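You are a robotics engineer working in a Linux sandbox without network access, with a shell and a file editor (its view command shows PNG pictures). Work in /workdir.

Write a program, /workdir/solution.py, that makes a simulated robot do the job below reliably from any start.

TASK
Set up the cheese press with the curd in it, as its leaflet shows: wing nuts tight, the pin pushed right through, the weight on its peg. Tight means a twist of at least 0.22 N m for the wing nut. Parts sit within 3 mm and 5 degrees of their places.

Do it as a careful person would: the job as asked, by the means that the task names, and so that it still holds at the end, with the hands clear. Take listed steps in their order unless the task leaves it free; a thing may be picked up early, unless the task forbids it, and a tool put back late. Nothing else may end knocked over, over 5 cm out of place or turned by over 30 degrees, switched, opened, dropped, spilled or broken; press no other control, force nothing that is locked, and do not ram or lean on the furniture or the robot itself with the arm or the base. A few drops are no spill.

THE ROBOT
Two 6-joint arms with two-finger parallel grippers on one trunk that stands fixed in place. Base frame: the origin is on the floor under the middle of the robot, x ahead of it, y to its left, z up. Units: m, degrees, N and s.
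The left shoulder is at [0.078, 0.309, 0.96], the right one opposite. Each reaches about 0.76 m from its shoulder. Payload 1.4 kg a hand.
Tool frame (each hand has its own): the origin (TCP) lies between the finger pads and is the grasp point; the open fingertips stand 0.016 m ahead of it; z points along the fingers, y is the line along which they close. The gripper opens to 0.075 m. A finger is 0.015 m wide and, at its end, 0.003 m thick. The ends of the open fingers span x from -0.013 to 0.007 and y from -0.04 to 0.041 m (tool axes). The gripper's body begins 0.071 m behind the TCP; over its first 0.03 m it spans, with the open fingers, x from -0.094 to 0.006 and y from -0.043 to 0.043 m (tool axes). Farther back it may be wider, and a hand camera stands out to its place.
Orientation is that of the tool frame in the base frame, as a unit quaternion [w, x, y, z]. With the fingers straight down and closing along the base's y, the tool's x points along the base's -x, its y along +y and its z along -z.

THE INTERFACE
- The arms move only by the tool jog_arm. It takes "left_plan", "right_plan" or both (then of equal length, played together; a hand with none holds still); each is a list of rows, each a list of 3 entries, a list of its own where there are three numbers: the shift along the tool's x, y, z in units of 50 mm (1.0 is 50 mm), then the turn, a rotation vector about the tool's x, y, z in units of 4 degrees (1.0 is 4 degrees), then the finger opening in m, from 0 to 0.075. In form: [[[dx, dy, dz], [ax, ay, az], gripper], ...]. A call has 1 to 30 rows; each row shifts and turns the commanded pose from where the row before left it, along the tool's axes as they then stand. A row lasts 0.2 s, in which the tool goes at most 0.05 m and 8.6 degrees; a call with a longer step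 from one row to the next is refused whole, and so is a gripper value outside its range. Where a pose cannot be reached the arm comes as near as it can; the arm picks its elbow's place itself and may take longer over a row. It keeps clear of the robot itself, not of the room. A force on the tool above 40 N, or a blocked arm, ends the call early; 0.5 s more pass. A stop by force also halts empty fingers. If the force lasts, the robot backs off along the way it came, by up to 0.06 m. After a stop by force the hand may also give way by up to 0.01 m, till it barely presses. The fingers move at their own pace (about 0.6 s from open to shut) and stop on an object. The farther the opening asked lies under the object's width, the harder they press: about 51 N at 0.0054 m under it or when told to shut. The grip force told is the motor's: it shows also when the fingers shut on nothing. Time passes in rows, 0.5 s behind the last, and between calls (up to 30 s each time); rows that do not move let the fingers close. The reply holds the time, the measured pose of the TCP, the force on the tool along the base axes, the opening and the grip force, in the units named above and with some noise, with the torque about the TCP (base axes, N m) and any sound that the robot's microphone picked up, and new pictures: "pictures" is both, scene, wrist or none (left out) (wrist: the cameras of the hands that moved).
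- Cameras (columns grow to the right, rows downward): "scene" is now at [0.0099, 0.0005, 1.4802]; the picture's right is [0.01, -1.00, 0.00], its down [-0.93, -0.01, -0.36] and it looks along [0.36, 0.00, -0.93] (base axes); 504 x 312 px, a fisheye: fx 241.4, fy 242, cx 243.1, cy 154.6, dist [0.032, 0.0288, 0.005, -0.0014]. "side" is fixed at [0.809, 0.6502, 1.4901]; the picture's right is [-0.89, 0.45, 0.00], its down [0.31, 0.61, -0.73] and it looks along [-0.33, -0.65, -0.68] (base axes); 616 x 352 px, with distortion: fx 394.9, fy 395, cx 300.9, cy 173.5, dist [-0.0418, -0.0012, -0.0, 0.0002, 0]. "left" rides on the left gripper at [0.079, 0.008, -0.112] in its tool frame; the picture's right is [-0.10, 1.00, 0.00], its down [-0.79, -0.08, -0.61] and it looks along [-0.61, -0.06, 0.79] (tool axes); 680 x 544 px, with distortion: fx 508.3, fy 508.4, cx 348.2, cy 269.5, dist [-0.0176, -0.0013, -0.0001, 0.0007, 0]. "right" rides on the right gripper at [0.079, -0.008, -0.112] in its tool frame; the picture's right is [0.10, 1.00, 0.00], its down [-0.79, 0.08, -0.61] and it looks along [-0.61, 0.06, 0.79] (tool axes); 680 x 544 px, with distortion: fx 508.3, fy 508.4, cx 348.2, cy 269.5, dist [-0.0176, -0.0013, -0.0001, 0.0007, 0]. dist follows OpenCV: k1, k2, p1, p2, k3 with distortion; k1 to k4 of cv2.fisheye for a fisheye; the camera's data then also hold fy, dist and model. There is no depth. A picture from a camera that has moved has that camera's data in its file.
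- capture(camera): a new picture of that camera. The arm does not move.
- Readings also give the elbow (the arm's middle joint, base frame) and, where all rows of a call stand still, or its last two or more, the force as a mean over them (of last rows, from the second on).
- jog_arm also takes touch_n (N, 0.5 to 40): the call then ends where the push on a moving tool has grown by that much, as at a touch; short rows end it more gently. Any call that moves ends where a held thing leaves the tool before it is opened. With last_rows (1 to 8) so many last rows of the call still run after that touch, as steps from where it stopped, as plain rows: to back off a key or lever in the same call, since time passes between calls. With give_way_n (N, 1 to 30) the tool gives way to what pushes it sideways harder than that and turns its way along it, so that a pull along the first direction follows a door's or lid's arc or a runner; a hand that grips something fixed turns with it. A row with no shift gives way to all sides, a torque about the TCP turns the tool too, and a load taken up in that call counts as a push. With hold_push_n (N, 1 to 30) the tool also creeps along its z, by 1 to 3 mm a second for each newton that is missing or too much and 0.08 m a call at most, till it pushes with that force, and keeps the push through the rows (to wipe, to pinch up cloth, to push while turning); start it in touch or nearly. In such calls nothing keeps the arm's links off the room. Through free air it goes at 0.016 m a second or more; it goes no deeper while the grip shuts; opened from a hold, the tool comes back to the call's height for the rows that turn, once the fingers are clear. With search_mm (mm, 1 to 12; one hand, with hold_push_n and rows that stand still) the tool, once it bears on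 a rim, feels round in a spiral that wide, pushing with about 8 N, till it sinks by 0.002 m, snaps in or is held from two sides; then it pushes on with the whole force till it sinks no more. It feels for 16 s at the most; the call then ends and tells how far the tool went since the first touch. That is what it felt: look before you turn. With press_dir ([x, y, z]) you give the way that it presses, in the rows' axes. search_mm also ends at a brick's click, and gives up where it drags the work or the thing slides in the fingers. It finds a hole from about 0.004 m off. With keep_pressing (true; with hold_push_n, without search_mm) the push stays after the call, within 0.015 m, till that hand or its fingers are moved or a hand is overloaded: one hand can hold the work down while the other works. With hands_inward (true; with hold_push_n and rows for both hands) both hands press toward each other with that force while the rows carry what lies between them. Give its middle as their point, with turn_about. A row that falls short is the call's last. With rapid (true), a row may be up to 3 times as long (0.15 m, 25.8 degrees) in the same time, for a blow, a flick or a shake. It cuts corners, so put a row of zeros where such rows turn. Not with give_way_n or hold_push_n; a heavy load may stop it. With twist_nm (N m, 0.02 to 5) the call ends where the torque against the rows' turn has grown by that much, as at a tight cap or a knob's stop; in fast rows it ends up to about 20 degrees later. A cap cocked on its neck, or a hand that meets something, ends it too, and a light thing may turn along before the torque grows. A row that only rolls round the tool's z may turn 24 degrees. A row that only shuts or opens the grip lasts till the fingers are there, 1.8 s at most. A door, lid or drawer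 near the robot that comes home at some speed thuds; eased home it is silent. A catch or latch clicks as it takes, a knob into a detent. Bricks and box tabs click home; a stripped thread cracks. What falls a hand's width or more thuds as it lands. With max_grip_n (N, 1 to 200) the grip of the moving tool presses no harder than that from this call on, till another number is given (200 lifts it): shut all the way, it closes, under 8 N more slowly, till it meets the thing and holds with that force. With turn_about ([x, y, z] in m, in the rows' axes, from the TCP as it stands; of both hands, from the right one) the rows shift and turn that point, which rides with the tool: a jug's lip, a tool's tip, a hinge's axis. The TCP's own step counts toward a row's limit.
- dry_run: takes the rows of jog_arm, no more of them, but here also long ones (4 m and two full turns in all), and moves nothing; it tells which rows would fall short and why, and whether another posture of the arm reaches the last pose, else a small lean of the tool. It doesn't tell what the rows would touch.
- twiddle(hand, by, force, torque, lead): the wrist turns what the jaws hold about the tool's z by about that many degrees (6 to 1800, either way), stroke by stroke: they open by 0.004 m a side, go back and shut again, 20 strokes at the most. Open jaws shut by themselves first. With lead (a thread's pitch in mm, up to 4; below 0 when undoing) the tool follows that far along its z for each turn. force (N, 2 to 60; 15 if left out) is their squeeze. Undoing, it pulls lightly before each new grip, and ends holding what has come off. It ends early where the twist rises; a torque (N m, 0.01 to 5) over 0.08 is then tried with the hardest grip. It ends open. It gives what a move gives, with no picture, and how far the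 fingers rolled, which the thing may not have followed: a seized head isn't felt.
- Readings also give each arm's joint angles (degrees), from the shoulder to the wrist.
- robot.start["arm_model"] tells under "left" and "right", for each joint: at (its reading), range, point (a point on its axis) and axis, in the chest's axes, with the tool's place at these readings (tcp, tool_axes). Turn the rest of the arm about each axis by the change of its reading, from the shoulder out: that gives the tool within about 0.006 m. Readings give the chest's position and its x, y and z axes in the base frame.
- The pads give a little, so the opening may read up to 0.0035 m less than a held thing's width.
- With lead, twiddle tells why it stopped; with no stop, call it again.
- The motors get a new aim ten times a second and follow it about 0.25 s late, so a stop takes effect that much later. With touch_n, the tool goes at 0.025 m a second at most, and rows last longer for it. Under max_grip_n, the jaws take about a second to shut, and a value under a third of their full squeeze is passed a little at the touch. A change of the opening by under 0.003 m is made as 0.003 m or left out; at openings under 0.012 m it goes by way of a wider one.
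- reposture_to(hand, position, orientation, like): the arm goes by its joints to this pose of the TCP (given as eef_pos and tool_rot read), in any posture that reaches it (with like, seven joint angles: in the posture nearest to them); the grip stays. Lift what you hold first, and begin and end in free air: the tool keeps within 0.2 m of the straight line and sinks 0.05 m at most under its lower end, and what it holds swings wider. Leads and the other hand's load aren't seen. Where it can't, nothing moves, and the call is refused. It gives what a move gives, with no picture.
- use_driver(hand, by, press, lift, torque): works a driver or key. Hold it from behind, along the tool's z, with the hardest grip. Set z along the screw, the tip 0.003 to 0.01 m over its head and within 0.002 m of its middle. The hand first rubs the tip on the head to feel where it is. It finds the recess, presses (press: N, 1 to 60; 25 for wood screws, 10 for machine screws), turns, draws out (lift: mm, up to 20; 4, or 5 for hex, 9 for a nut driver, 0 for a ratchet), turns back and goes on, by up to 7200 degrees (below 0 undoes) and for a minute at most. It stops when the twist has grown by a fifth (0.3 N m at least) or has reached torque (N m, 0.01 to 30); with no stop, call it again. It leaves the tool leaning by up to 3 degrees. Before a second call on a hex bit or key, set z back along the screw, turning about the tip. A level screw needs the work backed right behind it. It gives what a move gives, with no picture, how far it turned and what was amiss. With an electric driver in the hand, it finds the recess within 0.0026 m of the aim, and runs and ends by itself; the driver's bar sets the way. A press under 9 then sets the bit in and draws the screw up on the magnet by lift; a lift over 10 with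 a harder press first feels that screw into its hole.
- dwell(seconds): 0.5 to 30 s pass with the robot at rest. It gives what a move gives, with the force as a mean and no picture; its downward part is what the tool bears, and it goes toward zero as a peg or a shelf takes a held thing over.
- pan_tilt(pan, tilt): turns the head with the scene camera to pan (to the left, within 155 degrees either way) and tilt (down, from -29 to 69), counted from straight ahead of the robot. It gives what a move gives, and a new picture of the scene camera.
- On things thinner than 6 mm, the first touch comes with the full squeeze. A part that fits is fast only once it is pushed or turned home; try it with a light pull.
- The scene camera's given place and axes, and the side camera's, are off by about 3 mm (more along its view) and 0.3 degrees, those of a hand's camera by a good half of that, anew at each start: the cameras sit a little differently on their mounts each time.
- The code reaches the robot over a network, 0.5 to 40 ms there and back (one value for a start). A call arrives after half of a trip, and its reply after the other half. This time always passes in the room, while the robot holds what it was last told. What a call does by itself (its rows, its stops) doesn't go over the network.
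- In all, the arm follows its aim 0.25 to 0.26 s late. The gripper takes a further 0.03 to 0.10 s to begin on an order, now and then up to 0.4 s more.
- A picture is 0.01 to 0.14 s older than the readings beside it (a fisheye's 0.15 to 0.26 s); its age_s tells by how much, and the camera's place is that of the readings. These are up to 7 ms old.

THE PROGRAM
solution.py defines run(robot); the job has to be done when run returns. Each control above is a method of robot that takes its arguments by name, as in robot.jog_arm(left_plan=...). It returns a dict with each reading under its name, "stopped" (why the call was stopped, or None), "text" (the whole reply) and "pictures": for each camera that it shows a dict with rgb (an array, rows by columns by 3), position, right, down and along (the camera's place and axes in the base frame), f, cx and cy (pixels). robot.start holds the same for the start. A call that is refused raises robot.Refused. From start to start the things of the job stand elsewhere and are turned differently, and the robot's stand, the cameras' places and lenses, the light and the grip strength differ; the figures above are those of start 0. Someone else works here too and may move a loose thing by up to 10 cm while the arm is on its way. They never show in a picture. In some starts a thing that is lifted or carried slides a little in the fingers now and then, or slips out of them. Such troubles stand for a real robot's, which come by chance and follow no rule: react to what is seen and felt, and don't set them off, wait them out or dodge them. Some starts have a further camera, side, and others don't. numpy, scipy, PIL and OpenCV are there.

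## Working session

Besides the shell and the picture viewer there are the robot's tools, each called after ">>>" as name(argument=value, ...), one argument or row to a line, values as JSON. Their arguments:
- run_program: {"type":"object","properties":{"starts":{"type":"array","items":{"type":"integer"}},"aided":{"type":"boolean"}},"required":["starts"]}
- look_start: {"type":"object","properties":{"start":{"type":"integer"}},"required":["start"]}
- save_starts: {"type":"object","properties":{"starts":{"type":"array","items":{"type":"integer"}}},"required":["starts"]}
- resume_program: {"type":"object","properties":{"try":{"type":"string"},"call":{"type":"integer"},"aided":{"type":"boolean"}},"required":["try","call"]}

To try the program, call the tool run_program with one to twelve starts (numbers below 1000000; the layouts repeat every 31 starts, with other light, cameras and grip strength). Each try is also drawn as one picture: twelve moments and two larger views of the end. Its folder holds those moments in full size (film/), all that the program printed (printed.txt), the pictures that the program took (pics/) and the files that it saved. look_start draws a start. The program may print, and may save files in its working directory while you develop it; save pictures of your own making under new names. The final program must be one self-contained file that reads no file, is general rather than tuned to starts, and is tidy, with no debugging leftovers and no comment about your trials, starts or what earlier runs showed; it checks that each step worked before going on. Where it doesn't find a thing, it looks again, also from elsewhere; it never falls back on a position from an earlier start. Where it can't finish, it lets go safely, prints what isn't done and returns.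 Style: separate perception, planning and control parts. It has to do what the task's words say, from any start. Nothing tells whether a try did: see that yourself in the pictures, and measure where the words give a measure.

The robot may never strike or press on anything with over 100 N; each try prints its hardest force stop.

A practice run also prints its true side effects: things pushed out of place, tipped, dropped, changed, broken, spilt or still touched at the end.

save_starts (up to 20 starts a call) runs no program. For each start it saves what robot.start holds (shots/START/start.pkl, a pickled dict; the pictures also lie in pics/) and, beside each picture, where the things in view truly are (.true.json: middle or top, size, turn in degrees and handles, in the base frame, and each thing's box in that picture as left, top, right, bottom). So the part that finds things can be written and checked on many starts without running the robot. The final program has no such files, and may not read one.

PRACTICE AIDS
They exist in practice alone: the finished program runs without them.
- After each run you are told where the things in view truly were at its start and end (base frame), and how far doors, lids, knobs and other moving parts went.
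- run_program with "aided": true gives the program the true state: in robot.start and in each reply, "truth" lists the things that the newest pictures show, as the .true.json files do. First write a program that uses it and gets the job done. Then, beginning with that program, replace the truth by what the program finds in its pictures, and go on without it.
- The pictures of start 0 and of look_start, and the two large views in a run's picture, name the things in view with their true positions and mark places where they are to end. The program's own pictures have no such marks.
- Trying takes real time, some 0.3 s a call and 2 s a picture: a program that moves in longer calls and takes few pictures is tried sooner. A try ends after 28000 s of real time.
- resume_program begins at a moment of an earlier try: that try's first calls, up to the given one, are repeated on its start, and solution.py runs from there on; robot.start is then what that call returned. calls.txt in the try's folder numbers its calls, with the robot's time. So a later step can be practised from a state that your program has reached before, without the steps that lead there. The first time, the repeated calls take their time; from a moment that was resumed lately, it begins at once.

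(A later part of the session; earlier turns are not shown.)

```bash
cd /workdir && sed -n 95,255p src/26_scene.py
```

```text
    def learn_things(self, head_view, views):
        """From the hands' pictures: how the arms truly stand, and where the parts are."""
        for limb in self.limbs.values():
            own = self.sheets([view for view in views if view.camera is limb.camera], whole=True)
            calibrate(limb, own, self.things, self.rng)
            self.tie([sheet.view for sheet in own], [], (12, 8))
        self.tie(views + [head_view], self.things, (6, 4))
        for kinds, shown, least in ((["base"], views + [head_view], 0.3), (COUNTS, views, 0.5), (COUNTS, views, 0.3)):
            self.search(shown, kinds, least)
            self.tie(views + [head_view], self.things, (5, 3))

    def review(self, views):
        """Forgets the loose parts that the views do not bear out, and looks for all that is missing."""
        self.follow(views, [], reaches=(8, 5))
        self.tie(views, self.loose() + self.all("base"), (6, 4, 3))
        self.things = [thing for thing in self.things
                       if thing not in self.loose() or thing.kind == "board" or self.fit(thing, views) > 0.3]
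        self.search(views, COUNTS, 0.3)
        for thing in self.loose():
            thing.recentre()

    def search(self, views, kinds, poorest):
        """Adds what is still missing of these kinds, as far as it shows; the clear finds come first."""
        sheets = self.sheets(views)
        search = Search(self, sheets, self.cells(Search.CELL))
        for least in (0.5, poorest):
            for kind in kinds:
                while len(self.all(kind)) < COUNTS[kind]:
                    thing, fit = search.find(kind)
                    if fit < least:
                        break
                    self.things.append(thing)
                    for sheet in sheets:
                        sheet.explain(thing)

    def tie(self, views, free, reaches):
        """Fits the arms' errors, and the places of the free things, to many views at once."""
        hands = {view.camera.parent for view in views} & set(HANDS)
        errors = [error for hand in sorted(hands) for error in self.limbs[hand].errors()]
        errors += [view.postures[view.camera.parent].error if view.camera.parent else view.camera.error
                   for view in views]
        adjust(views, self.things, errors + [thing.error for thing in free], self.things, reaches)

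    def follow(self, views, free, seen=None, reaches=(8, 4, 3)):
        """Fits the free things, and the arms as they stood, to pictures from close by."""
        postures = [view.postures[frame.parent] for view in views for frame in (view.camera, *free)
                    if frame.parent in HANDS]
        adjust(views, seen or self.things, [frame.error for frame in dict.fromkeys(postures + free)], self.things,
               reaches)

    def triangulate(self, thing, earlier, views):
        """Fits a held part to the press with an earlier view from another side; what that adds is put down to the arm."""
        error, things = views[-1].postures[thing.parent].error, self.press() + [thing]
        earlier.postures[thing.parent].error = error
        for posture in earlier.postures.values():
            posture.error.spread *= 5
        self.follow([earlier, *views], things, things, (6, 4, 3))
        error.centre, error.spread = error.value, error.spread / 5

    def catch(self, thing, views, seen=None):
        """Fits a thing that may be well off its guess, and tells its fit; a far leap has to fit clearly better."""
        def fit_from(start, reaches):
            errors.set(start)
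            self.follow(views, [thing], seen, reaches)
            tried.extend([start, errors.values()])
            matches, leap = matches_of(views, group, self.things, 3), norm(off_by(errors.values(), tried[0]))
            return support(matches) - leap * (0.008 + 0.5 / (extent(matches) + 1)), support(matches), leap, tried[-1]

        def off_by(values, others):
            return (values - others)[..., :6] / spread

        hands = {frame.parent for frame in (thing, *(view.camera for view in views))}
        errors = Errors([thing.error] + [views[-1].postures[hand].error for hand in HANDS if hand in hands])
        group, spread, tried = self.group(thing), thing.error.spread, []
        score, fit, leap, best = fit_from(errors.values(), (8, 4, 3))
        thing.error.spread = 4 * spread
        for count, enough in enumerate(np.linspace(0.68 if thing.kind == "base" else 0.76, 0.52, 14)):
            if fit < enough:
                errors.set(best)
                thing.error.value = thing.error.value + 2 * spread * self.rng.normal(size=6) * (count % 3 > 0)
                for start in leaps(matches_of(views, group, self.things, 50), errors, self.rng, score - 0.08):
                    if norm(off_by(np.array(tried), start)).min() > 0.7 and (found := fit_from(start, (6, 3)))[0] > score + 0.03:
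                        score, fit, leap, best = found
        errors.set(best)
        thing.error.spread = spread
        if leap > 2:
            thing.recentre()
        self.follow(views, [thing], seen, [3])
        return self.fit(thing, views)

    def fit(self, thing, views):
        """The share of the thing's edges that the views bear out."""
        return support(matches_of(views, self.group(thing), self.things, 3))

    def tint(self, thing, views):
        """How well the colours in the views speak for the thing."""
        points, votes = carry(thing.pose(), thing.shape.tinted[:, 0] + MM * thing.shape.tinted[:, 1]), [0]
        for view in views:
            pixels = view.lens.index(carry(inverse(view.pose()), points[view.unhidden(points, self.things)]))
            votes.extend(likeness(thing.shape.stuff)[view.labels(self.wood[view.camera.parent]).ravel()[pixels]])
        return np.mean(votes)

    def confirm(self, thing, views):
        """False if the views show that a part does not sit in the press as is assumed; it then counts as loose."""
        self.follow(views, self.shifting(thing.parent) + [thing], self.press())
        for shifted in self.shifting(thing.parent):
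            self.catch(shifted, views, self.press())
        seated, fit = (thing.local(), thing.error.spread, thing.parent, thing.pivot), self.fit(thing, views)
        shown, play = extent(matches_of(views, [thing], self.things, 3)), thing.play()
        middle, axis = thing.middle(), thing.pose()[:3, 2]
        thing.assume(thing.local(), spread_of([2, 2, 4], 3), thing.parent)
        best = self.catch(thing, views, self.press())
        elsewhere = norm(thing.middle() - middle) > play or angle_between(thing.pose()[:3, 2], axis) > 5 * DEG
        if elsewhere and best > max(fit + 0.2, 0.5) or shown > 40 and (fit if elsewhere else best) < 0.22:
            thing.assume(thing.pose(), LOCATED)
            return False
        thing.assume(*seated)
        return True

    def discover(self, thing, guesses, views):
        """Adds a part to the press if the views clearly show it near one of these poses on its host."""
        def fit_at(guess):
            thing.assume(guess, *seated)
            return self.fit(thing, views)

        before, seated = self.things, (thing.error.spread, thing.parent, thing.pivot)
        self.things = self.besides(thing) + [thing]
        for shifted in self.shifting(thing.parent):
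            self.catch(shifted, views, self.press())
        fit_at(max(guesses, key=fit_at))
        middle, least_tint = thing.middle(), -1 if thing.shape.shiny else 0 if thing.shape.stuff == "red" else -0.3
        if (self.catch(thing, views, self.press()) > 0.4 and norm(thing.middle() - middle) < thing.play()
                and self.tint(thing, views) > least_tint and self.confirm(thing, views)):
            return True
        self.things = before
        thing.assume(guesses[0], *seated)
        return False

    def locate(self, thing, views, radius):
        """Looks for a thing within a radius of where it was; False if it is not there."""
        self.things.remove(thing)
        self.follow(views, [])
        cells = self.cells(Search.CELL)
        search = Search(self, self.sheets(views), cells[norm(cells - thing.middle()[:2]) < radius])
        found, fit = max(search.best_of(thing.kind, [thing.pose()]), search.find(thing.kind), key=lambda f: f[1])
        self.things.append(thing)
        if fit > 0.4:
            thing.assume(found.pose(), found.error.spread / 2)
            self.catch(thing, views)
            pose = self.mouth_found(thing, views) if thing.kind == "mould" else thing.pose()
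            thing.assume(pose, LEVEL if thing.kind in FLAT else LOCATED)
        return fit > 0.4

    def mouth_found(self, mould, views):
        """The mould's pose with its mouth at the end that shows an inner rim; its outline is the same both ways."""
        def evidence(pose):
            matches = matches_of(views, [Thing("mould", pose, LOCATED)], self.besides(mould), 3)
            return (support(matches) - 0.5) * (extent(matches) + 8) + 5 * pose[2, 2]

        return max(mould.pose(), mould.pose() @ turn(X * np.pi, mould.shape.middle), key=evidence)
```

```bash
cd /workdir && cat dev/x_curd3.py | head -50; ./lg 061_start98 0 9999 'stroke|catch' | cut -c1-160 | head -70
```

```text
def peer(h, arm, curd):
    mould, sc = curd.parent, h.scene
    rim = carry(mould.pose(), symmetries("mould")[:, :3, 0] * 0.027 + Z * 0.036)
    ok = h.watch(arm, rim, [], (0.19, 0.24), screens=[(mould.shape, mould.pose())])
    views = [h.rig.look(arm.hand)]
    sc.catch(sc.all('base')[0], views, sc.press()); sc.follow(views, sc.shifting(mould), sc.press())
    curd.assume(seat_of('curd').pose, spread_of([3, 3, 0.1], 0.1), mould)
    fit = sc.catch(curd, views, sc.press()); sc.follow(views, [curd], sc.press(), [3])
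    say('PEER', ok, 'steep %.0f' % (angle_between(views[0].pose()[:3, 3] - curd.middle(), Z) / DEG), 'fit %.2f' % fit, (curd.middle() - mould.middle())[:2] / MM)
    return (mould.middle() - curd.middle()) * [1, 1, 0]

def nudge(h, arm, curd, vector, push):
    sc, rig = h.scene, h.rig
    top = carry(curd.pose(), Z * 0.04)
    pinch = Pinch((0, 0, 40), Y, 0, -2, margin=5, lean=15)
    pinch.clear_of = lambda shape: np.arange(len(pinch.takes))
    take = next(t for t in takes_round(sc, rig.postures(), curd, [pinch], [arm.hand]) if t.turned[2, 2] > 0)
    tool = shift(-Z * 0.002) @ curd.pose() @ take.take; arm.opening = 0.01
    h.move(arm, arm.reaching(shift(Z * 0.04) @ tool), sc.press())
    stroke = Stroke(arm.chain, tool, -Z, Z[None] * FINGERTIP, 0.016)
    rig.stroke(arm, stroke, tool, stroke.length); rig.stroke(arm, stroke, tool, 0.004)
    tip = lambda: carry(arm.tool(), Z * FINGERTIP)
    joints = arm.reaching(tool)
    rig.send({arm: arm.rows_to(arm.command_for(joints, arm.heading) + arm.exerting(joints, -Z * push, top), 3) + arm.still(2)})
    first, way = tip(), unit(vector); say('  down', (first - top) / MM, 'want', vector / MM)
    aim = shift(vector) @ arm.tool(); joints = arm.reaching(aim); heading = np.clip((joints - arm.joints()) / (0.1 * DEG), -1, 1); out = []
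    for force in np.arange(0, 4, 0.33):
        rig.send({arm: arm.rows_to(arm.command_for(joints, heading) + arm.exerting(joints, way * force - Z * push, top)) + arm.still(1)})
        d = tip() - first; out.append('%.1f/%.1f/%.1f' % (d @ way / MM, d @ np.cross(Z, way) / MM, d[2] / MM))
        if d @ way > norm(vector) - 0.3 * MM: break
    say('  ramp', *out)
    rig.relax(arm); rig.advance(arm, Z * 0.035)

def run(robot):
    job, label, extra = begin(robot); h = job.hands; sc = job.scene; curd, = sc.all('curd'); arm = h.arms['left']; h.park(h.arms['right'])
    for k, push in enumerate((1.5, 1.5, 2.5, 2.5, 1, 1.5, 2, 2)):
        way = peer(h, arm, curd)
        if norm(way) < 0.0015: way = way + rotation(Z * k * 2.0) @ X * 0.0028
        nudge(h, arm, curd, way, push)
    peer(h, arm, curd)
444 v2 base fit 0.65 moved [-0. 0. 0.]
444 v4 curd fit 0.63 moved [0. -0. -0.]
444 PEER True steep 16 fit 0.64 [3.6 1.7]
455 down [-1.4 1. -1.4] want [-3.6 -1.7 0.]
461 ramp 0.5/0.1/0.2 0.6/0.1/0.2 1.0/0.2/0.1 1.2/0.4/0.1 1.7/0.3/0.1 3.9/0.8/-0.0
474 v6 base fit 0.68 moved [-0.1 0. 0.]
474 v8 curd fit 0.59 moved [0. 0. -0.]
474 PEER True steep 8 fit 0.61 [1.2 2.]
485 down [-1.3 1. 0.5] want [-1.2 -2. 0.]
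488 ramp 0.8/0.3/0.5 1.4/0.1/0.7 2.1/0.1/0.7
495 v9 base fit 0.68 moved [-0. -0. 0.]
495 v11 curd fit 0.56 moved [-0. 0. 0.]
495 PEER True steep 7 fit 0.56 [-1.5 0.1]
507 down [-1.3 1.2 -1.3] want [-0.4 -2.3 0.]
513 ramp 0.3/0.2/-0.4 0.4/0.2/-0.5 0.7/0.1/-0.5 1.0/0.1/-0.5 1.5/0.2/-0.3 3.7/-0.7/-0.6
521 v13 base fit 0.62 moved [0. 0.2 -0.1]
521 v15 curd fit 0.63 moved [-0. 0. 0.]
521 PEER True steep 12 fit 0.63 [-0.4 -2.1]
532 down [-1.8 1.2 -2.8] want [0.4 2.1 0.]
537 ramp 1.0/-0.3/0.2 1.0/-0.3/0.1 1.5/-0.4/-0.0 1.6/-0.6/0.1 2.0/-0.6/-0.0
549 v16 base fit 0.64 moved [0. -0. 0.]
549 v18 curd fit 0.61 moved [0. -0. 0.]
549 PEER True steep 11 fit 0.61 [0.2 -2.5]
560 down [-0.8 0. 0.5] want [-0.2 2.5 0.]
565 ramp 0.8/-0.3/0.3 1.1/-0.3/-0.1 1.4/-0.5/0.1 2.1/-0.7/-0.3 2.5/-0.8/-0.4
572 v20 base fit 0.67 moved [-0. -0. 0.]
572 v22 curd fit 0.58 moved [-0. 0. 0.]
572 PEER True steep 23 fit 0.58 [-0.5 -1.6]
583 down [-1.8 1.5 -0.3] want [0.5 1.6 0.]
587 ramp 0.8/-0.1/-0.2 1.1/-0.2/-0.2 1.4/-0.2/-0.3 2.4/-0.8/-0.4
594 v24 base fit 0.65 moved [-0.2 -0.1 -0.]
594 v26 curd fit 0.49 moved [-0. -0. 0.]
594 PEER True steep 10 fit 0.49 [-0.2 1.3]
606 down [-1.1 1.3 -2.3] want [2.6 -2.8 0.]
613 ramp 0.5/-0.3/0.2 0.6/-0.3/0.3 0.7/-0.4/0.3 2.2/-0.2/0.5 2.3/-0.1/0.5 2.6/-0.1/0.6 3.8/0.1/0.8
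624 v28 base fit 0.69 moved [0. -0. -0.]
624 v30 curd fit 0.59 moved [0. -0. 0.]
624 PEER True steep 12 fit 0.59 [2. -3.3]
634 down [-1.5 1.6 -1.5] want [-2. 3.3 0.]
640 ramp 0.1/-0.7/0.0 0.2/-0.7/0.3 0.4/-0.6/0.2 0.5/-0.7/0.2 1.7/-0.5/0.2 5.7/-0.1/-0.4
652 v32 base fit 0.67 moved [-0. 0. 0.]
652 v34 curd fit 0.61 moved [-0. 0. -0.]
652 PEER True steep 17 fit 0.61 [-0.8 1.8]
```

```bash
cd /workdir && cat > tmp/e1.py <<'EOF'
import sys; sys.path.insert(0,'dev')
from ed import *
sub('80', '''            curd.assume(seat_of("curd").pose, spread_of([3, 3, 0.1], 0.1), mould)
''', '')
sub('90', '''        self.install(seat)
        hands, take = self.hands, self.take_round(seat.thing, [CURD_TOUCH])
''', '''        self.install(seat)
        seat.thing.assume(seat.pose, spread_of([3, 3, 0.1], 0.1), seat.thing.parent)
        hands, take = self.hands, self.take_round(seat.thing, [CURD_TOUCH])
''')
sub('70', '''- first > norm(vector):''', '''- first > norm(vector) + 0.8 * MM:''')
EOF
python tmp/e1.py; for s in 29 60 91 122; do echo == $s; awk '/3reach/{f=1} f' runs/062_start$s/log.txt | cut -c1-170 | sed 's/  */ /g' | head -32; done
```

```text
== 29
291 == CK 3reach call 141 cpu 58
297 inspect lever True at [ 728.7 -278.5 763.1] yaw 83.3 tilt 18.5
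297 plan lever right pinch 39 cost 48.5 tilt 57 -> stage
331 anchor right moved [-0.3 0.8 -0.3] lag [ 0.2 -1.4 0.5] [ 0.1 -1.4 0.5]
331 v19 catch lever 0.71 moved [-1.5 1. -0.1]
334 stroke 28 miss [ 0.3 -0.1 7.1]
334 v20 catch lever 0.73 moved [ 0.8 0.1 -0.7]
336 stroke 28 miss [-1.1 2.7 -2.5]
336 v21 catch lever 0.74 moved [-0.3 -0.2 0.2]
339 stroke 28 miss [ 0.3 1.7 -1.3]
339 v22 catch lever 0.67 moved [-0.2 0.1 0.1]
341 stroke 0 miss [ 1.3 -2.3 3.2]
351 settle [-1.6 -2.3 -1.7]
351 v23 catch lever 0.42 moved [-10.8 -4.7 -1.4]
357 stroke 28 miss [ 0.7 1.3 -0.9]
357 v24 catch lever 0.71 moved [ 50.4 7.4 -10.8]
360 stroke 28 miss [ 1.3 -1.5 3.4]
360 v25 catch lever 0.77 moved [28.6 -9.1 -5.2]
363 stroke 28 miss [-1.2 1.3 -0.7]
363 v26 catch lever 0.69 moved [ 1.2 -0.3 0.2]
363 !! While lever: the right arm does not reach <pick>reach_for>stroke>reaching>.
374 inspect base True at [396.1 -64.7 817.6] yaw -89.0 tilt 0.0
385 inspect lever True at [ 753.1 -281.2 746.9] yaw 85.6 tilt 89.2
385 !! While lever: no hand can take the lever <plan>.
425 inspect base True at [396.1 -64.6 817.6] yaw -89.1 tilt 0.0
430 END False 2
== 60
318 == CK 3reach call 160 cpu 65
324 inspect lever True at [ 728.9 -278.2 764.7] yaw 83.3 tilt 17.3
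324 plan lever right pinch 40 cost 48.1 tilt 58 -> stage
357 anchor right moved [ 0. -0.2 -0.1] lag [-0.4 -1.4 -0.1] [-0.4 -1.4 -0.1]
357 v26 catch lever 0.77 moved [ 1.5 -2.3 -1.1]
359 stroke 28 miss [-1. 1.2 0.1]
359 v27 catch lever 0.77 moved [ 0.1 2.3 -0.1]
362 stroke 0 miss [1. 1.3 2.9]
369 settle [-1.7 -0.6 -3.6]
369 v28 catch lever 0.75 moved [ 0.6 -1. -0.6]
374 stroke 28 miss [1.7 1.1 2.9]
374 v29 catch lever 0.71 moved [ 1.8 4.9 -3.1]
374 !! While lever: the right arm does not reach <pick>reach_for>stroke>reaching>.
383 inspect base True at [410.3 -70.2 817.5] yaw -89.9 tilt 0.0
394 v30 catch lever 0.50 moved [ 1.3 -1.7 0. ]
394 inspect lever True at [ 744. -281.3 759. ] yaw 83.2 tilt 0.0
394 plan lever right pinch 40 cost 30.6 tilt 60 -> stage
405 v31 catch lever 0.70 moved [-9. 0.7 0.6]
405 !! While lever: the right arm does not reach <pick>reach_for>stroke>reaching>.
414 inspect base True at [410.2 -69.8 817.5] yaw -89.9 tilt 0.0
419 END False 2
== 91
334 == CK 3reach call 167 cpu 65
341 inspect lever True at [ 731.2 -277.2 764.6] yaw 83.5 tilt 16.8
341 plan lever right pinch 40 cost 53.2 tilt 58 -> stage
375 anchor right moved [ 0.1 -0.2 -0.1] lag [-0.3 -1.4 -0.4] [-0.3 -1.4 -0.3]
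375 v26 catch lever 0.72 moved [-1.7 -2.7 0. ]
378 stroke 28 miss [0.1 1.9 2.8]
378 v27 catch lever 0.74 moved [ 0.2 2.8 -2.3]
380 stroke 28 miss [-0.5 0.9 -2. ]
380 v28 catch lever 0.71 moved [-0.1 -0.3 -0. ]
383 stroke 0 miss [ 0.4 -0.3 1.2]
383 v29 catch lever 0.72 moved [ 2.2 0.1 -0.5]
383 reach True miss [-0.9 -0.7 -1.8]
385 grip right gap 0.0 force 18.1
387 v30 catch lever 0.40 moved [ 19.6 -2.6 -16.6]
394 !! While lever: the lever is not in the hand as it should be <pick>.
403 inspect base True at [397.4 -58.3 817.5] yaw -93.7 tilt 0.0
417 anchor right moved [-0.2 -0. -0.1] lag [ 0.4 0.7 -1.7] [ 0.4 0.6 -1.5]
417 inspect lever True at [ 732.1 -277.5 764.5] yaw 83.5 tilt 16.6
417 plan lever right pinch 40 cost 70.9 tilt 59 -> stage
451 anchor right moved [ 0.2 -0.2 0.3] lag [-0.1 -1.7 -0.4] [-0.1 -1.6 -0.6]
451 v31 catch lever 0.72 moved [-2.8 -0.4 -0.7]
454 stroke 28 miss [0.7 1.6 2.3]
454 v32 catch lever 0.73 moved [-0.6 0.9 -0.6]
456 stroke 28 miss [ 1.3 -0.2 1.7]
456 v33 catch lever 0.72 moved [ 1.4 -0.1 -0.4]
459 stroke 0 miss [0.7 1.1 2.8]
466 settle [-0.2 0.2 -2.4]
466 v34 catch lever 0.73 moved [-0.6 -1.5 0.2]
471 stroke 28 miss [0.3 0.3 1.5]
471 v35 catch lever 0.72 moved [15. -9.2 -7.5]
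474 stroke 28 miss [ 0.6 -0.1 2.7]
474 v36 catch lever 0.72 moved [-5.2 10. 1. ]
== 122
351 == CK 3reach call 170 cpu 67
358 anchor right moved [-0.2 0.1 0.5] lag [ 0.3 0.9 -1.5] [ 0.3 0.6 -0.8]
358 inspect lever True at [ 731.7 -277.5 764.5] yaw 83.4 tilt 16.7
358 plan lever right pinch 40 cost 46.6 tilt 58 -> stage
389 v28 catch lever 0.76 moved [-1.2 -1.2 -0.5]
391 stroke 28 miss [-2.3 2.2 -1.2]
391 v29 catch lever 0.77 moved [ 1.4 1.2 -0.9]
394 stroke 28 miss [ 0.7 -1.3 1.5]
394 v30 catch lever 0.73 moved [-1.5 0.1 0.3]
396 stroke 28 miss [-0.4 -1. -1.3]
396 v31 catch lever 0.75 moved [ 0.2 0.1 -0.1]
398 stroke 0 miss [3.4 0.2 3. ]
406 settle [1.5 1.2 5.7]
406 v32 catch lever 0.74 moved [10.3 0.6 -7.5]
411 stroke 28 miss [2.2 0.8 0.6]
411 v33 catch lever 0.74 moved [ 35.6 -15.3 -6.6]
414 stroke 28 miss [3.2 2.7 7.2]
414 v34 catch lever 0.70 moved [ 1.9 1.7 -2.2]
417 stroke 28 miss [ 2.1 7.9 14.5]
417 v35 catch lever 0.65 moved [-1.8 -0.8 -0.8]
420 stroke 28 miss [ 2.9 4.8 13.3]
420 v36 catch lever 0.60 moved [ 1.2 -0.5 -0.2]
423 stroke 28 miss [ 2.4 4.3 12.1]
423 v37 catch lever 0.68 moved [-0.9 0.3 -0.2]
423 !! While lever: the fingers do not get round the lever <pick>reach_for>.
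428 anchor right moved [-0.1 -0.5 -0.1] lag [-0.1 1.3 -0.4] [-0. 1.3 -0.4]
435 inspect base True at [413.9 -69.9 817.4] yaw -98.2 tilt 0.0
444 anchor right moved [4.9 0.2 4.6] lag [-0.4 0. -1.6] [-0.3 -0. -0.9]
448 anchor right moved [ 0. -0.2 0.1] lag [ 0. 0.4 -1.4] [ 0.1 0.4 -1.3]
448 v38 catch lever 0.82 moved [ 0.2 -2.8 0. ]
448 inspect lever True at [ 750.1 -281.1 747. ] yaw 87.6 tilt 90.0
448 !! While lever: no hand can take the lever <plan>.
```

>>> look_start(
  start=29,
)

```text
t: 0.0
left_eef_pos: [0.3016, 0.1415, 1.02]
left_tool_rot: [-0.004, 0.007, 1.0, -0.006]
left_wrist_force: [-0.5, -0.6, -1.4]
left_wrist_torque: [-0.01, 0.01, -0.02]
left_finger_gap: 0.075
left_gripper_force: 0.1
left_joint angles: [28.7, 12.7, 0.0, 81.3, 86.0, 89.2, 28.0]
left_elbow: [0.1291, 0.262, 1.217]
right_eef_pos: [0.2561, -0.4688, 0.9641]
right_tool_rot: [-0.009, 0.006, 1.0, -0.003]
right_wrist_force: [0.6, -0.4, 0.5]
right_wrist_torque: [0.0, 0.02, -0.01]
right_finger_gap: 0.075
right_gripper_force: 0.1
right_joint angles: [-34.7, 5.5, 0.0, 102.6, 72.5, 90.8, -34.0]
right_elbow: [0.097, -0.3261, 1.223]
chest position: [-0.0, -0.0001, 0.9601]
chest axes: [[1.0, -0.0002, 0.0], [0.0002, 1.0, 0.0], [0.0, 0.0, 1.0]]
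head pan, tilt: [16.5, 53.1]
pictures: runs/064_start29/pics/000_scene.png, runs/064_start29/pics/000_right.png, runs/064_start29/pics/000_left.png, runs/064_start29/pics/000_side.png
```

```bash
cd /workdir && cat src/50_space.py; cat tmp/t6.py
```

```text
# ======================================================================================
# Planning
# ======================================================================================

GRAZE = -0.005


class Space:
    """The room as one arm has to keep clear of it.

    The table and the things that are seen from close by may be come nearer to: gaps to them count
    threefold. What topples easily gets more room. The other arm may be given further postures that it is going to take.
    """

    FAR = 0.04
    TRAVEL = np.array([0.5, 0.5, 0.4, 0.25, 0.2, 0.13])

    def __init__(self, scene, hand, postures, without=(), close=(), later=()):
        self.scene, self.limb, self.nearer = scene, postures[hand].limb, 3 if close else 1
        self.chain, self.postures = self.limb.chain, postures
        other = postures[other_than(hand)]
        self.other = other.limb.chain, np.array([other.joints(), *later])
        self.bodies = [(t.shape, t.pose(postures), 0.7 if t.topples() else self.nearer if t in close or t.kind in FLAT else 1)
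                       for t in scene.things if t.parent != hand and t not in without]

    def distance(self, points):
        """How far the points are from everything, up to FAR."""
        flat = points.reshape(-1, 3)
        gaps = np.minimum(self.scene.room_distance(flat, self.nearer), self.FAR)
        low, high = flat.min(axis=0) - self.FAR, flat.max(axis=0) + self.FAR
        for shape, pose, factor in self.bodies:
            corners, far = carry(pose, shape.corners), self.FAR / factor
            first, last = corners.min(axis=0), corners.max(axis=0)
            if np.all(first < high) and np.all(last > low):
                near = np.flatnonzero(np.all((flat > first - far) & (flat < last + far), axis=1))
                gaps[near] = np.minimum(gaps[near], factor * shape.distance(carry(inverse(pose), flat[near])))
        return gaps.reshape(points.shape[:-1])

    def arm_room(self, joints):
        """Room round the forearm and wrist; the other arm is given a wide berth."""
        centres, radii = self.chain.balls(joints)
        apart = self.chain.apart(joints, *self.other).min(axis=1) - 0.03
        gaps, low = self.scene.room_distance(centres), centres[..., 2] < TABLE_TOP + 0.32
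        for shape, pose, _ in self.bodies:
            near = low & (norm(centres - carry(pose, shape.middle)) < shape.reach + 0.1)
            if near.any():
                gaps[near] = np.minimum(gaps[near], shape.distance(carry(inverse(pose), centres[near])) - 0.012)
        return np.minimum(apart, np.min(gaps - radii, axis=-1))

    def rod_room(self, tools):
        """Room between the palm and the rods, which are thin enough to pass between its probes."""
        rods = grid(RODS, [0], np.linspace(DECK, ROD_TOP - 4, 12)) * MM
        return np.min([factor * (PALM.distance(carry(inverse(tools) @ pose, rods)).min(axis=-1) - 0.004)
                       for shape, pose, factor in self.bodies if shape is SHAPES["base"]] + [np.ones(len(tools))], 0)

    def room(self, joints, probes, shares=1):
        """The least gap at each posture; probes are points in the tool frame, and these shares of their gaps count."""
        gaps = [np.zeros(0)]
        for batch in np.array_split(joints, 1 + len(joints) * len(probes) // 60000) if len(joints) else ():
            tools = self.chain.tool(batch)
            gaps.append(np.min([np.min(self.distance(carry(tools, probes)) * shares, axis=-1), self.rod_room(tools),
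                                self.arm_room(batch)], axis=0))
        return np.concatenate(gaps)

    def retreats(self, joints):
        """Postures with the hand drawn back, higher up and nearer to the shoulder."""
        tool = self.chain.tool(joints)
        inward = unit((self.chain.foot - tool[:3, 3]) * [1, 1, 0])
        tools = [shift(Z * up + inward * back) @ turn(np.cross(Z, inward) * swing * DEG, tool[:3, 3]) @ tool
                 for up, back, swing in ((0.05, 0, 0), (0.1, 0.03, 0), (0.1, 0, 20), (0.17, 0.06, 15), (0.24, 0.08, 30))]
        tools += [shift(Z * up) @ tool @ shift(-Z * back) for up, back in ((0, 0.05), (0, 0.09), (0.05, 0.08))]
        found = np.vstack([self.chain.solve(np.array(tools)), np.r_[joints[0], np.array([15, 75, 55, 90]) * DEG, joints[5]]])
        return found[self.chain.spare(found) > 2 * DEG]

    def detours(self, joints, probes):
        """Free postures scattered round one."""
        found = joints + self.scene.rng.normal(0, np.linspace(0.02, 0.14, 150)[:, None], (150, 6)) / self.TRAVEL
        found = found[self.chain.spare(found) > 2 * DEG]
        return at_most(found[self.room(found, probes) > 0.015], 14)[0]

    def route(self, first, last, probes, margins=(0.018, 0.007), detours=()):
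        """Postures to pass on the shortest free way between two, or None."""
        stops = np.array([first, last, *self.retreats(first), *self.retreats(last), *detours])
        ends, spare = self.chain.tool(stops[:2])[:, :3, 3], self.room(stops[:2], probes) - 2 * MM
        travel = np.abs(stops[:, None] - stops) @ self.TRAVEL

        @functools.cache
        def free(leg, margin):
            path = np.linspace(*stops[list(leg)], int(travel[leg] / 0.015) + 2)
            away = norm(self.chain.tool(path)[:, None, :3, 3] - ends)
            return np.all(self.room(path, probes) > np.minimum(margin, np.min(spare + 11 * margin * away, axis=1)))

        for margin in margins:
            lengths = travel + 0.03
            while (before := dijkstra(lengths, indices=0, return_predecessors=True)[1])[1] >= 0:
                way = [1]
                while way[0]:
                    way.insert(0, before[way[0]])
                blocked = next((leg for leg in zip(way, way[1:]) if not free(leg, margin)), None)
                if not blocked:
                    return list(stops[way[1:]])
                lengths[blocked] = np.inf
        return None


def hand_probes(gap, load=None):
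    """Points on the hand, and on the thing that it holds, in the tool frame."""
    (palm, _), *fingers = hand_bodies(np.eye(4), gap)
    points = [thinned(palm.sparse, 0.022), palm.solids[0].corners, palm.solids[-1].corners]
    points += [carry(pose, shape.sparse) for shape, pose in fingers]
    points += [carry(pose, shape.edges[shape.edges[:, 0, 2] > -0.015, 0]) for shape, pose in fingers]
    return np.vstack(points + ([carry(load.local(), load.shape.sparse)] if load else []))


def effort(first, last):
    return np.abs(last - first) @ [1, 1, 1, 0.7, 0.7, 0.5]


def aimed_postures(limb, targets, distances, rng, wide=0.15):
    """Reachable postures whose hand camera looks at the targets from these distances."""
    count, chain = len(targets), limb.chain
    bearing = np.arctan2(*(targets - chain.foot)[:, 1::-1].T)
    yaw, pitch, lean = rng.uniform([-110, -30, -35], [110, 45, 35], (count, 3)).T * DEG
    axes = tool_axes(bearing + yaw, pitch, lean)
    mount = limb.camera.local()
    rays = unit(rng.uniform([-wide, -0.42, 1], [wide, -0.1, 1], (count, 3)))
    offsets = mount[:3, 3] + distances[:, None] * spin(mount, rays)
    joints = chain.solve(pose_of(axes, targets - (axes @ offsets[..., None])[..., 0]))
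    radius = norm((chain.tool(np.nan_to_num(joints))[:, :3, 3] - chain.foot)[:, :2])
    return joints[(chain.spare(joints) > 7 * DEG) & (radius > 0.25) & (np.abs(joints[:, 0]) < 75 * DEG)]


def sight(limb, lens, joints, points):
    """How well the open hand's camera shows each point from each posture, 0 to 1, and from where."""
    tools = limb.chain.tool(joints)
    cameras = tools @ limb.camera.local()
    local = carry(inverse(cameras), points)
    pixels = lens.project(local)
    mask = lens.covered([(shape, inverse(limb.camera.local()) @ pose)
                         for shape, pose in hand_bodies(np.eye(4), WIDE_OPEN)], 12)
    shown = lens.shows(pixels, 25) & (sample(mask, pixels, cv2.INTER_NEAREST) == 0)
    return shown * np.minimum(1, (0.33 / norm(local)) ** 2), unit(cameras[:, None, :3, 3] - points)


def survey_postures(space, lens, cells, start, count, rng):
    """Postures whose pictures together show the cells, from more than one side."""
    targets = cells[rng.integers(len(cells), size=4000)]
    joints = aimed_postures(space.limb, targets, rng.uniform(0.3, 0.48, len(targets)), rng)[:500]
    joints = joints[space.room(joints, hand_probes(WIDE_OPEN)) > 0.025]
    quality, ways = sight(space.limb, lens, joints, cells)
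    quality = quality * np.clip(1.5 * ways[..., 2], 0, 1)
    chosen, want = [], np.ones(quality.shape)
    for _ in range(count):
        best = np.argmax(np.sum(quality * want, axis=1))
        alike = np.exp(-(angle_between(ways, ways[best]) / (20 * DEG)) ** 2)
        want *= 1 - np.sqrt(quality[best]) * (0.6 + 0.35 * alike)
        chosen.append(joints[best])
    ordered = [start]
    while chosen:
        ordered.append(chosen.pop(int(np.argmin(effort(ordered[-1], np.array(chosen))))))
    return ordered[1:]


def viewpoints(space, lens, points, screens, eyes, rng, distances=(0.22, 0.33)):
    """Postures that show the points past the screens, the best first; they look across the eyes' way."""
    middle, count = points.mean(axis=0), 4000
    joints = aimed_postures(space.limb, np.tile(middle, (count, 1)), rng.uniform(*distances, count), rng, 0.45)
    cameras = space.chain.tool(joints) @ space.limb.camera.local()
    joints = joints[(space.arm_room(joints) > 0.03) & ((cameras[:, 0, 3] > 0.18) | (cameras[:, 2, 3] > 1))][:500]
    if not len(joints):
        return joints
    quality, ways = sight(space.limb, lens, joints, points)
    places = (space.chain.tool(joints) @ space.limb.camera.local())[:, :3, 3]
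    merit = np.clip(4 * ways[:, 0, 2], 0, 1) / norm(places - middle) ** 0.7
    for eye in eyes:
        merit *= np.minimum(np.sin(angle_between(places - middle, eye - middle)), 0.93) + 0.05
    best = np.argsort(-merit * quality.mean(axis=1))[:300]
    best = best[space.room(joints[best], hand_probes(WIDE_OPEN)) > 0.03][:50]
    shown = [np.mean(quality[i] * in_sight(points, places[i], screens, 2 * MM)) for i in best]
    return joints[best[np.argsort(-merit[best] * np.square(shown))]]
import sys; sys.path[:0] = ['/workdir/dev', '/workdir/tmp']
from pair import *
import sv
for arg in sys.argv[1:]:
    s, kind = arg.split(':'); s = int(s)
    job, _, _ = undump(f'/workdir/tmp/j/base_start{s}/fail.pkl'); sc = job.scene; sc.failed_takes = []; post = job.hands.parked(); seat = next(x for x in job.seats if not x.thing)
    goal = goal_of(seat, sc.all(seat.host)[0].pose())
    print(s, [(x['centre'], x['yaw'], x['tilt']) for x in sv.truth(s) if sv.KIND[x['name']] == kind])
    for t in sc.all(kind):
        P = t.pose(); print(s, kind, t.middle() / MM, 'radial', norm(t.middle()[:2] - [(.06, .3), (.06, -.3)]).min() // MM, 'up in part', P[2, :3].round(2).tolist(), 'x', P[:3, 0].round(2).tolist(), 'near', [(o.kind, int(d / MM)) for o in sc.things if o is not t and (d := o.shape.distance(carry(inverse(o.pose()) @ P, t.shape.points)).min()) < 0.06])
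        M = Mover(sc, post, t); st = M.staging(); out = []
        for i, p in enumerate(PINCHES[kind]):
            rows = p.clear_of(SHAPES[kind])
            for h in HANDS:
                c = pick_costs(Space(sc, h, post, [t], sc.things), P @ M.turns, p.takes[rows], p.opening).min(axis=1, initial=np.inf)
                if c.min(initial=np.inf) < np.inf: out.append(f'{i}{h[0]} {c.min():.0f}/{(c + M.placing(h, p, st, rows)).min():.0f}')
        print('    ', *out, sep=' | ')
```

View /workdir/runs/064_start29/pics/000_side.png

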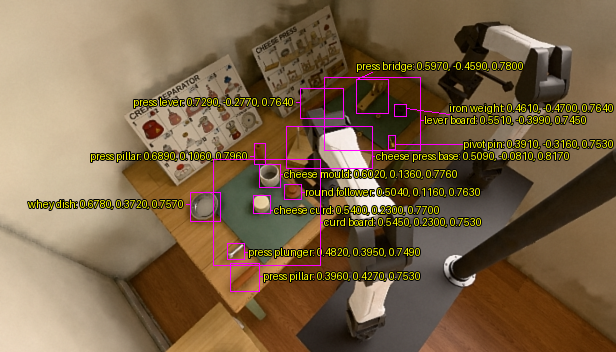

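```bash
cd /workdir && cat src/10_parts.py | cut -c1-170 | sed -n 1,116p
```

```text
# ---- The parts. Sizes in millimetres; z is up as a part sits in the press. ----

TABLE_TOP = 0.74
DECK = 28
PRESS_AXIS = -36
ROD_SPAN = 88
RODS = (PRESS_AXIS - ROD_SPAN, PRESS_AXIS + ROD_SPAN)
ROD_TOP = 155
FEET = grid(both(130), both(48), [0])
STUDS = grid(both(38.9), both(38.9)) + (PRESS_AXIS, 0)
PIVOT = (-35, 50.4)
LEVER_HOLE = (-103, 11)
LEVER_PEG = 97
BRIDGE_TOP = DECK + 92 + 16
THREAD = 7
PITCH = 1.25


def wing(side):
    outline = ((7, 2.8), (10.4, 2.8), (18.2, 13.3), (16.7, 17.8), (11.4, 17.1), (7, 10))
    return Hull([(side * x, y, z) for x, z in outline for y in both(1.7)], "brass", soft=1)


SHAPES = {
    "board": Shape([box(both(160), both(130), (0, 10), "green", soft=2)], step=10),
    "holder": Shape([box(both(14), both(14), (0, 16), "pale")], [Tube(15, 0, 16)], step=3),
    "base": Shape([box(both(150), both(65), (4, DECK), "pale", soft=2)]
                  + [Tube(8, DECK, ROD_TOP, at=(x, 0, 0), soft=1) for x in RODS]
                  + [Ball(8.2, (x, y, DECK + 2.8)) for x, y in STUDS] + [Tube(8, 0, 4, at=foot) for foot in FEET], step=5,
                  marks=[((x, y, DECK + 4), "red") for x, y in STUDS] + [((x, 0, ROD_TOP - 5), "grey") for x in RODS]),
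    "dish": Shape([Tube(100, 0, 18, "grey", bore=95), Tube(95, 0, 4, "grey"), Tube(73, 4, 8, "grey", bore=69)],
                  step=6),
    "mould": Shape([Tube(67, 0, 52, "grey", bore=59.8), Tube(60, 0, 3, "grey")], step=5),
    "curd": Shape([Tube(54, 0, 40, "grey", soft=3)]),
    "follower": Shape([Tube(58, 0, 12, "red", soft=0.8), Tube(28, 12, 26, "red", soft=0.8)]),
    "pillar": Shape([Tube(25.7, 0, 92, "red", bore=9.2)], step=3),
    "bridge": Shape([box(both(104), both(19), (0, 16), "pale")]
                    + [box((PIVOT[0] - 11, PIVOT[0] + 11), (7.6 * s, 15.5 * s), (16, 61), "pale") for s in (1, -1)],
                    [Tube(d, 0, 16, at=(x, 0, 0)) for x, d in ((-ROD_SPAN, 9), (0, 14.8), (ROD_SPAN, 9))]
                    + [Tube(6.4, *ends, at=(PIVOT[0], 0, PIVOT[1]), axis=Y) for ends in ((-15.5, -7.6), (7.6, 15.5))]),
    "nut": Shape([Tube(16.9, 0, 11, "brass", bore=8.4), wing(1), wing(-1)], step=2),
    "plunger": Shape([Tube(13.8, 0, 45, "grey"), Tube(22, 45, 54.8, "grey"), Tube(16, 54.8, 58, "grey")], step=2.5,
                     shiny=True),
    "lever": Shape([box(both(115), both(7), (0, 22), "red"), Tube(8, 22, 38, at=(LEVER_PEG, 0, 0))],
                   [Tube(6.4, -7, 7, at=(LEVER_HOLE[0], 0, LEVER_HOLE[1]), axis=Y)],
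                   marks=[((LEVER_PEG, 0, 37), "grey")]),
    "pin": Shape([Hull([(9.3 * np.cos(a), 9.3 * np.sin(a), z) for a in np.arange(6) * 60 * DEG for z in (0, 18)],
                       "brass", 0.6), Tube(6, -37, 0, "brass", soft=1)], step=2.5),
    "weight": Shape([Tube(44, 0, 28, "dark", bore=9.2, soft=0.8)], step=3),
}

LEAFLET = Hull([(x, y, z) for x, z in ((-3, 0), (80, 280), (220, 0)) for y in both(230)])

COUNTS = {"base": 1, "dish": 1, "mould": 1, "curd": 1, "lever": 1, "bridge": 1, "follower": 1, "pillar": 2,
          "weight": 1, "pin": 1, "nut": 2, "holder": 1, "plunger": 1}
FLAT = ("board", "base", "holder")
ROUND = ("dish", "mould", "curd", "follower", "pillar", "plunger", "weight")
EITHER_END = ("curd", "pillar", "weight")

# The ways in which a part can lie, the usual one first: its own direction that then points down.
RESTS = {"dish": [-Z, Z], "mould": [-Z, X, Z], "curd": [-Z, X], "follower": [-Z, Z, X + Z], "pillar": [-Z, X],
         "bridge": [-Z, Y, -Y], "nut": [-Z, Y, Y - Z, Z], "plunger": [-Z, X - 0.08 * Z, Z], "lever": [-Z, Y, -Y],
         "pin": [Y, Z], "weight": [-Z, X], "board": [-Z], "base": [-Z], "holder": [-Z]}


def squashed_curd(width):
    """The curd's shape between fingers that close along its y."""
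    rim = Tube(54, 0, 40).spokes(27, 6) * [27.5, np.clip(width / 2 / MM, 20, 27), 0]
    return Shape([Hull(np.vstack([rim + Z * 2, rim + Z * 40]), "grey", 3)])


def symmetries(kind):
    """The turns that leave a part looking the same."""
    count = 24 if kind in ROUND else {"pin": 6, "holder": 4, "nut": 2, "board": 2}.get(kind, 1)
    turns = turn(Z * np.linspace(0, 2 * np.pi, count, endpoint=False)[:, None])
    return np.vstack([turns, turns @ turn(X * np.pi, SHAPES[kind].middle)]) if kind in EITHER_END else turns


def resting(kind, down):
    """The part's pose with that direction down, its middle over the origin and its foot at height nought."""
    shape = SHAPES[kind]
    pose = turn(align(down, -Z) if down[2] < 1 or down[0] else X * np.pi) @ shift(-shape.middle)
    return shift(-Z * carry(pose, shape.corners)[:, 2].min()) @ pose


# ---- The hand, in its tool frame, and the robot's trunk. ----

WIDE_OPEN = 0.075
FINGERTIP = 0.016


def finger(side):
    """A finger whose pad lies in the plane y = 0."""
    cuts = ((16, -3, 0, 2.5), (-14, -31, 0.5, 6.5), (-58, -80, 2.5, 24.6))
    rings = [grid((back, 7.5), (side * inner, side * outer), [z]) for z, back, inner, outer in cuts]
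    return Shape([Hull(np.vstack(pair)) for pair in zip(rings, rings[1:])], step=5)


FINGERS = {side: finger(side) for side in (1, -1)}
PALM = Shape([box((-95, 7), both(43), (-86, -58)), Tube(58, -185, -86, at=(-44, 0, 0)),
              box((-15, 70), both(12), (-116, -104)), box((61, 97), both(26), (-128, -91))], step=8)
TRUNK = [box((-80, 165), both(420), (790, 872)), box((-110, 130), both(130), (0, 790)), Tube(90, 872, 1500, at=(-40, 0, 0))]
HAND_BALLS = MM * np.array([(0, 0, 0, 22), (-20, 0, -35, 42), *grid((-72, -18), both(20), [-72], [36]),
                            (-44, 0, -115, 38), (-44, 0, -160, 38), (30, 0, -110, 22), (79, 0, -110, 36)])


def hand_bodies(tool, gap):
    return [(PALM, tool)] + [(FINGERS[side], tool @ shift(Y * side * gap / 2)) for side in FINGERS]


def tool_axes(yaw, pitch, lean=0):
    """Fingers down, then leaned to the left, swung ahead by pitch and turned about the vertical."""
    yaw, pitch, lean = (np.asarray(angle, float)[..., None] for angle in (yaw, pitch, lean))
    return rotation(yaw * Z) @ rotation(-pitch * Y) @ rotation(lean * X) @ np.diag([-1.0, 1, -1])
```

```bash
cd /workdir && python - <<'EOF'
import glob,re
for f in sorted(glob.glob('runs/05[258]_start*/log.txt')+glob.glob('runs/04[0-9]_start*/log.txt')):
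    L=open(f).read().split('\n'); last=''
    for i,l in enumerate(L):
        if ' inspect ' in l: last=l
        m=re.search(r'plan (\w+) (\w+) pinch (\d+) cost ([\d.]+) tilt (\d+)',l)
        if m and (float(m[4])>24 or int(m[5])>50):
            s=int(f.split('start')[1].split('/')[0]); nxt=next((x for x in L[i+1:] if '!!' in x or ' plan ' in x or '== CK' in x),'')
            p=[float(x) for x in re.search(r'\[(.*?)\]',last)[1].split()]; r=min(((p[0]-60)**2+(p[1]-y)**2)**.5 for y in (300,-300))
            print(f[5:8],s,s%31,m[1],m[2][0],'p',m[3],'cost',m[4],'tilt',m[5],'r %.0f'%r,last.split('tilt')[-1],'FAIL' if '!!' in nxt else '')
EOF
```

```text
052 63 1 bridge l p 5 cost 13.6 tilt 60 r 575  0.0 
052 63 1 pin r p 3 cost 25.7 tilt 13 r 399  90.7 
052 63 1 pin l p 3 cost 31.6 tilt 44 r 568  89.7 
052 65 3 weight r p 0 cost 5.1 tilt 60 r 334  0.0 
052 70 8 lever r p 52 cost 47.6 tilt 32 r 597  90.0 FAIL
052 83 21 lever r p 52 cost 28.5 tilt 13 r 576  90.0 
052 83 21 lever r p 52 cost 27.9 tilt 13 r 590  90.0 
052 90 28 lever r p 80 cost 47.6 tilt 25 r 633  89.1 
052 91 29 pillar r p 2 cost 9.0 tilt 75 r 662  0.0 FAIL
055 88 26 nut r p 4 cost 38.1 tilt 14 r 372  90.0 
055 88 26 nut r p 4 cost 39.5 tilt 1 r 427  89.4 
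055 88 26 nut r p 4 cost 35.0 tilt 14 r 274  89.3 
055 88 26 nut l p 4 cost 38.4 tilt 7 r 398  89.2 
055 88 26 nut l p 4 cost 35.3 tilt 2 r 407  89.7 
055 88 26 nut l p 4 cost 35.3 tilt 22 r 454  88.9 FAIL
055 88 26 nut l p 4 cost 35.1 tilt 22 r 403  90.0 
055 88 26 nut l p 4 cost 32.2 tilt 1 r 436  90.2 
055 88 26 nut l p 4 cost 29.6 tilt 15 r 309  90.0 
055 88 26 nut l p 4 cost 32.5 tilt 17 r 435  89.7 
055 88 26 nut l p 4 cost 38.6 tilt 2 r 419  89.7 FAIL
055 89 27 curd l p 3 cost 24.7 tilt 47 r 336  90.0 
058 115 22 pillar l p 0 cost 4.2 tilt 60 r 332  0.0 
058 122 29 pillar l p 0 cost 3.0 tilt 60 r 661  0.0 
058 122 29 lever r p 40 cost 29.4 tilt 59 r 673  16.6 FAIL
```

```bash
cd /workdir && grep -n "class Shape" -A52 src/00_head.py | cut -d- -f2- | cut -c1-170; sed -n 1,62p src/26_scene.py | cut -c1-170
```

```text
248:class Shape:
    """Solids and the holes through them, with the edges and surface points that pictures show.

    Marks are small spots of another stuff that tell which way round the shape lies. A shiny shape
    has its stuff's colour only where it faces up.
    """

    def __init__(self, solids, holes=(), step=4, marks=(), shiny=False):
        self.solids, self.shiny, self.step, step = solids, shiny, step * MM, step * MM
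        self.marks = [(np.array(point) * MM, stuff) for point, stuff in marks]
        self.corners = np.vstack([s.corners for s in solids])
        self.bounds = np.array([self.corners.min(axis=0), self.corners.max(axis=0)])
        self.middle = self.bounds.mean(axis=0)
        self.reach = norm(self.corners - self.middle).max()
        edges = [(row, s.soft) for s in solids for row in s.edges(step)]
        edges += [(row[:3] + row[2:3], 0) for hole in holes for row in hole.circles(hole.radius, -1, step / 2)]
        rows, softs = np.array([row for row, _ in edges]), np.array([soft for _, soft in edges])
        beside = rows[:, :1] + 0.3 * MM * (np.array([[1, 1], [1, -1], [-1, 1]]) @ rows[:, 2:])
        bare = self.distance(beside).min(axis=1) > -0.1 * MM
        self.edges, self.softs = rows[bare], softs[bare]
        self.stations = np.array([row for s in solids for row in s.stations(step)]).reshape(-1, 7)
        skin = [(row, s.stuff) for s in solids for row in s.skin(1.5 * step)]
        rows, stuffs = np.array([row for row, _ in skin]), np.array([stuff for _, stuff in skin])
        bare = self.distance(rows[:, 0] + MM * rows[:, 1]) > 0.5 * MM
        for hole in holes:
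            bare &= hole.distance(rows[:, 0]) > MM
        self.skin, self.stuff = rows[bare], solids[0].stuff
        self.tinted = self.skin[stuffs[bare] == self.stuff]
        self.points = np.vstack([self.edges[:, 0], self.skin[:, 0]])
        self.sparse = thinned(self.points, 12 * MM)

    def distance(self, points):
        return np.min([s.distance(points) for s in self.solids], axis=0)

    def crossed(self, start, ray, grow):
        t = np.clip(np.sum((self.middle - start) * ray, axis=1) / np.sum(ray * ray, axis=1), 0, 1)
        near = norm(start + ray * t[:, None] - self.middle) < self.reach + grow
        if near.any():
            near[near] = np.any([s.crossed(start[near], ray[near], grow) for s in self.solids], axis=0)
        return near



class Scene:
    """What is known of the table and of the things on it."""

    def __init__(self, limbs):
        self.limbs, self.things, self.wood, self.failed_takes = limbs, [], {}, []
        self.rng, self.table = np.random.default_rng(0), Table()
        self.unseen_height = 0

    def all(self, kind):
        return [thing for thing in self.things if thing.kind == kind]

    def held(self, hand):
        return next((thing for thing in self.things if thing.parent == hand), None)

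    def loose(self):
        """The things that lie about: not in a hand and not in the press."""
        return [thing for thing in self.things if thing.parent is None and thing.kind != "base"]

    def press(self):
        return [part for base in self.all("base") for part in self.group(base)]

    def group(self, thing):
        """A thing and all that it bears."""
        return [thing] + [part for borne in self.things if borne.parent is thing for part in self.group(borne)]

    def besides(self, thing):
        """All things but this one, and but what is taken to be one of its kind in its place."""
        return [other for other in self.things
                if other.kind != thing.kind or other.parent in HANDS or norm(other.middle() - thing.middle()) > 0.045]

    def shifting(self, host):
        """What a touch on a host may shift: the base, and the lever within its play."""
        return self.all("base") + [host] * (host.kind == "lever")

    def on_base(self):
        """The loose parts that lie on the base or lean on it."""
        base, = self.all("base")
        deck = box(both(148), both(63), (DECK - 2, ROD_TOP))
        return [thing for thing in self.loose() if thing.kind not in FLAT
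                and deck.distance(carry(inverse(base.pose()) @ thing.pose(), thing.shape.points)).min() < 0]

    def ground(self, places):
        """The height of the table, or of the board or the base on it."""
        heights = np.full(len(places), TABLE_TOP)
        for thing in self.all("board") + self.all("base"):
            slab = thing.shape.solids[0]
            under = slab.distance(carry(inverse(thing.pose()), np.c_[places, heights * 0 + TABLE_TOP + 0.007])) < 0
            heights[under] = TABLE_TOP + slab.corners[:, 2].max()
        return heights

    def room_distance(self, points, nearer=1):
        """How far the points are from the wall, the trunk, the leaflets and, so many times over, the table."""
        top = nearer * (points[..., 2] - TABLE_TOP - self.unseen_height)
        top = np.maximum(top, self.table.near - 0.01 - points[..., 0])
        gaps = np.minimum(top, points[..., 1] - self.table.right)
        near = points[..., 0] < 0.28
        for solid in TRUNK if near.any() else ():
            gaps[near] = np.minimum(gaps[near], solid.distance(points[near]))
        for pose in self.table.leaflets:
            gaps = np.minimum(gaps, LEAFLET.distance(carry(inverse(pose), points)))
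```

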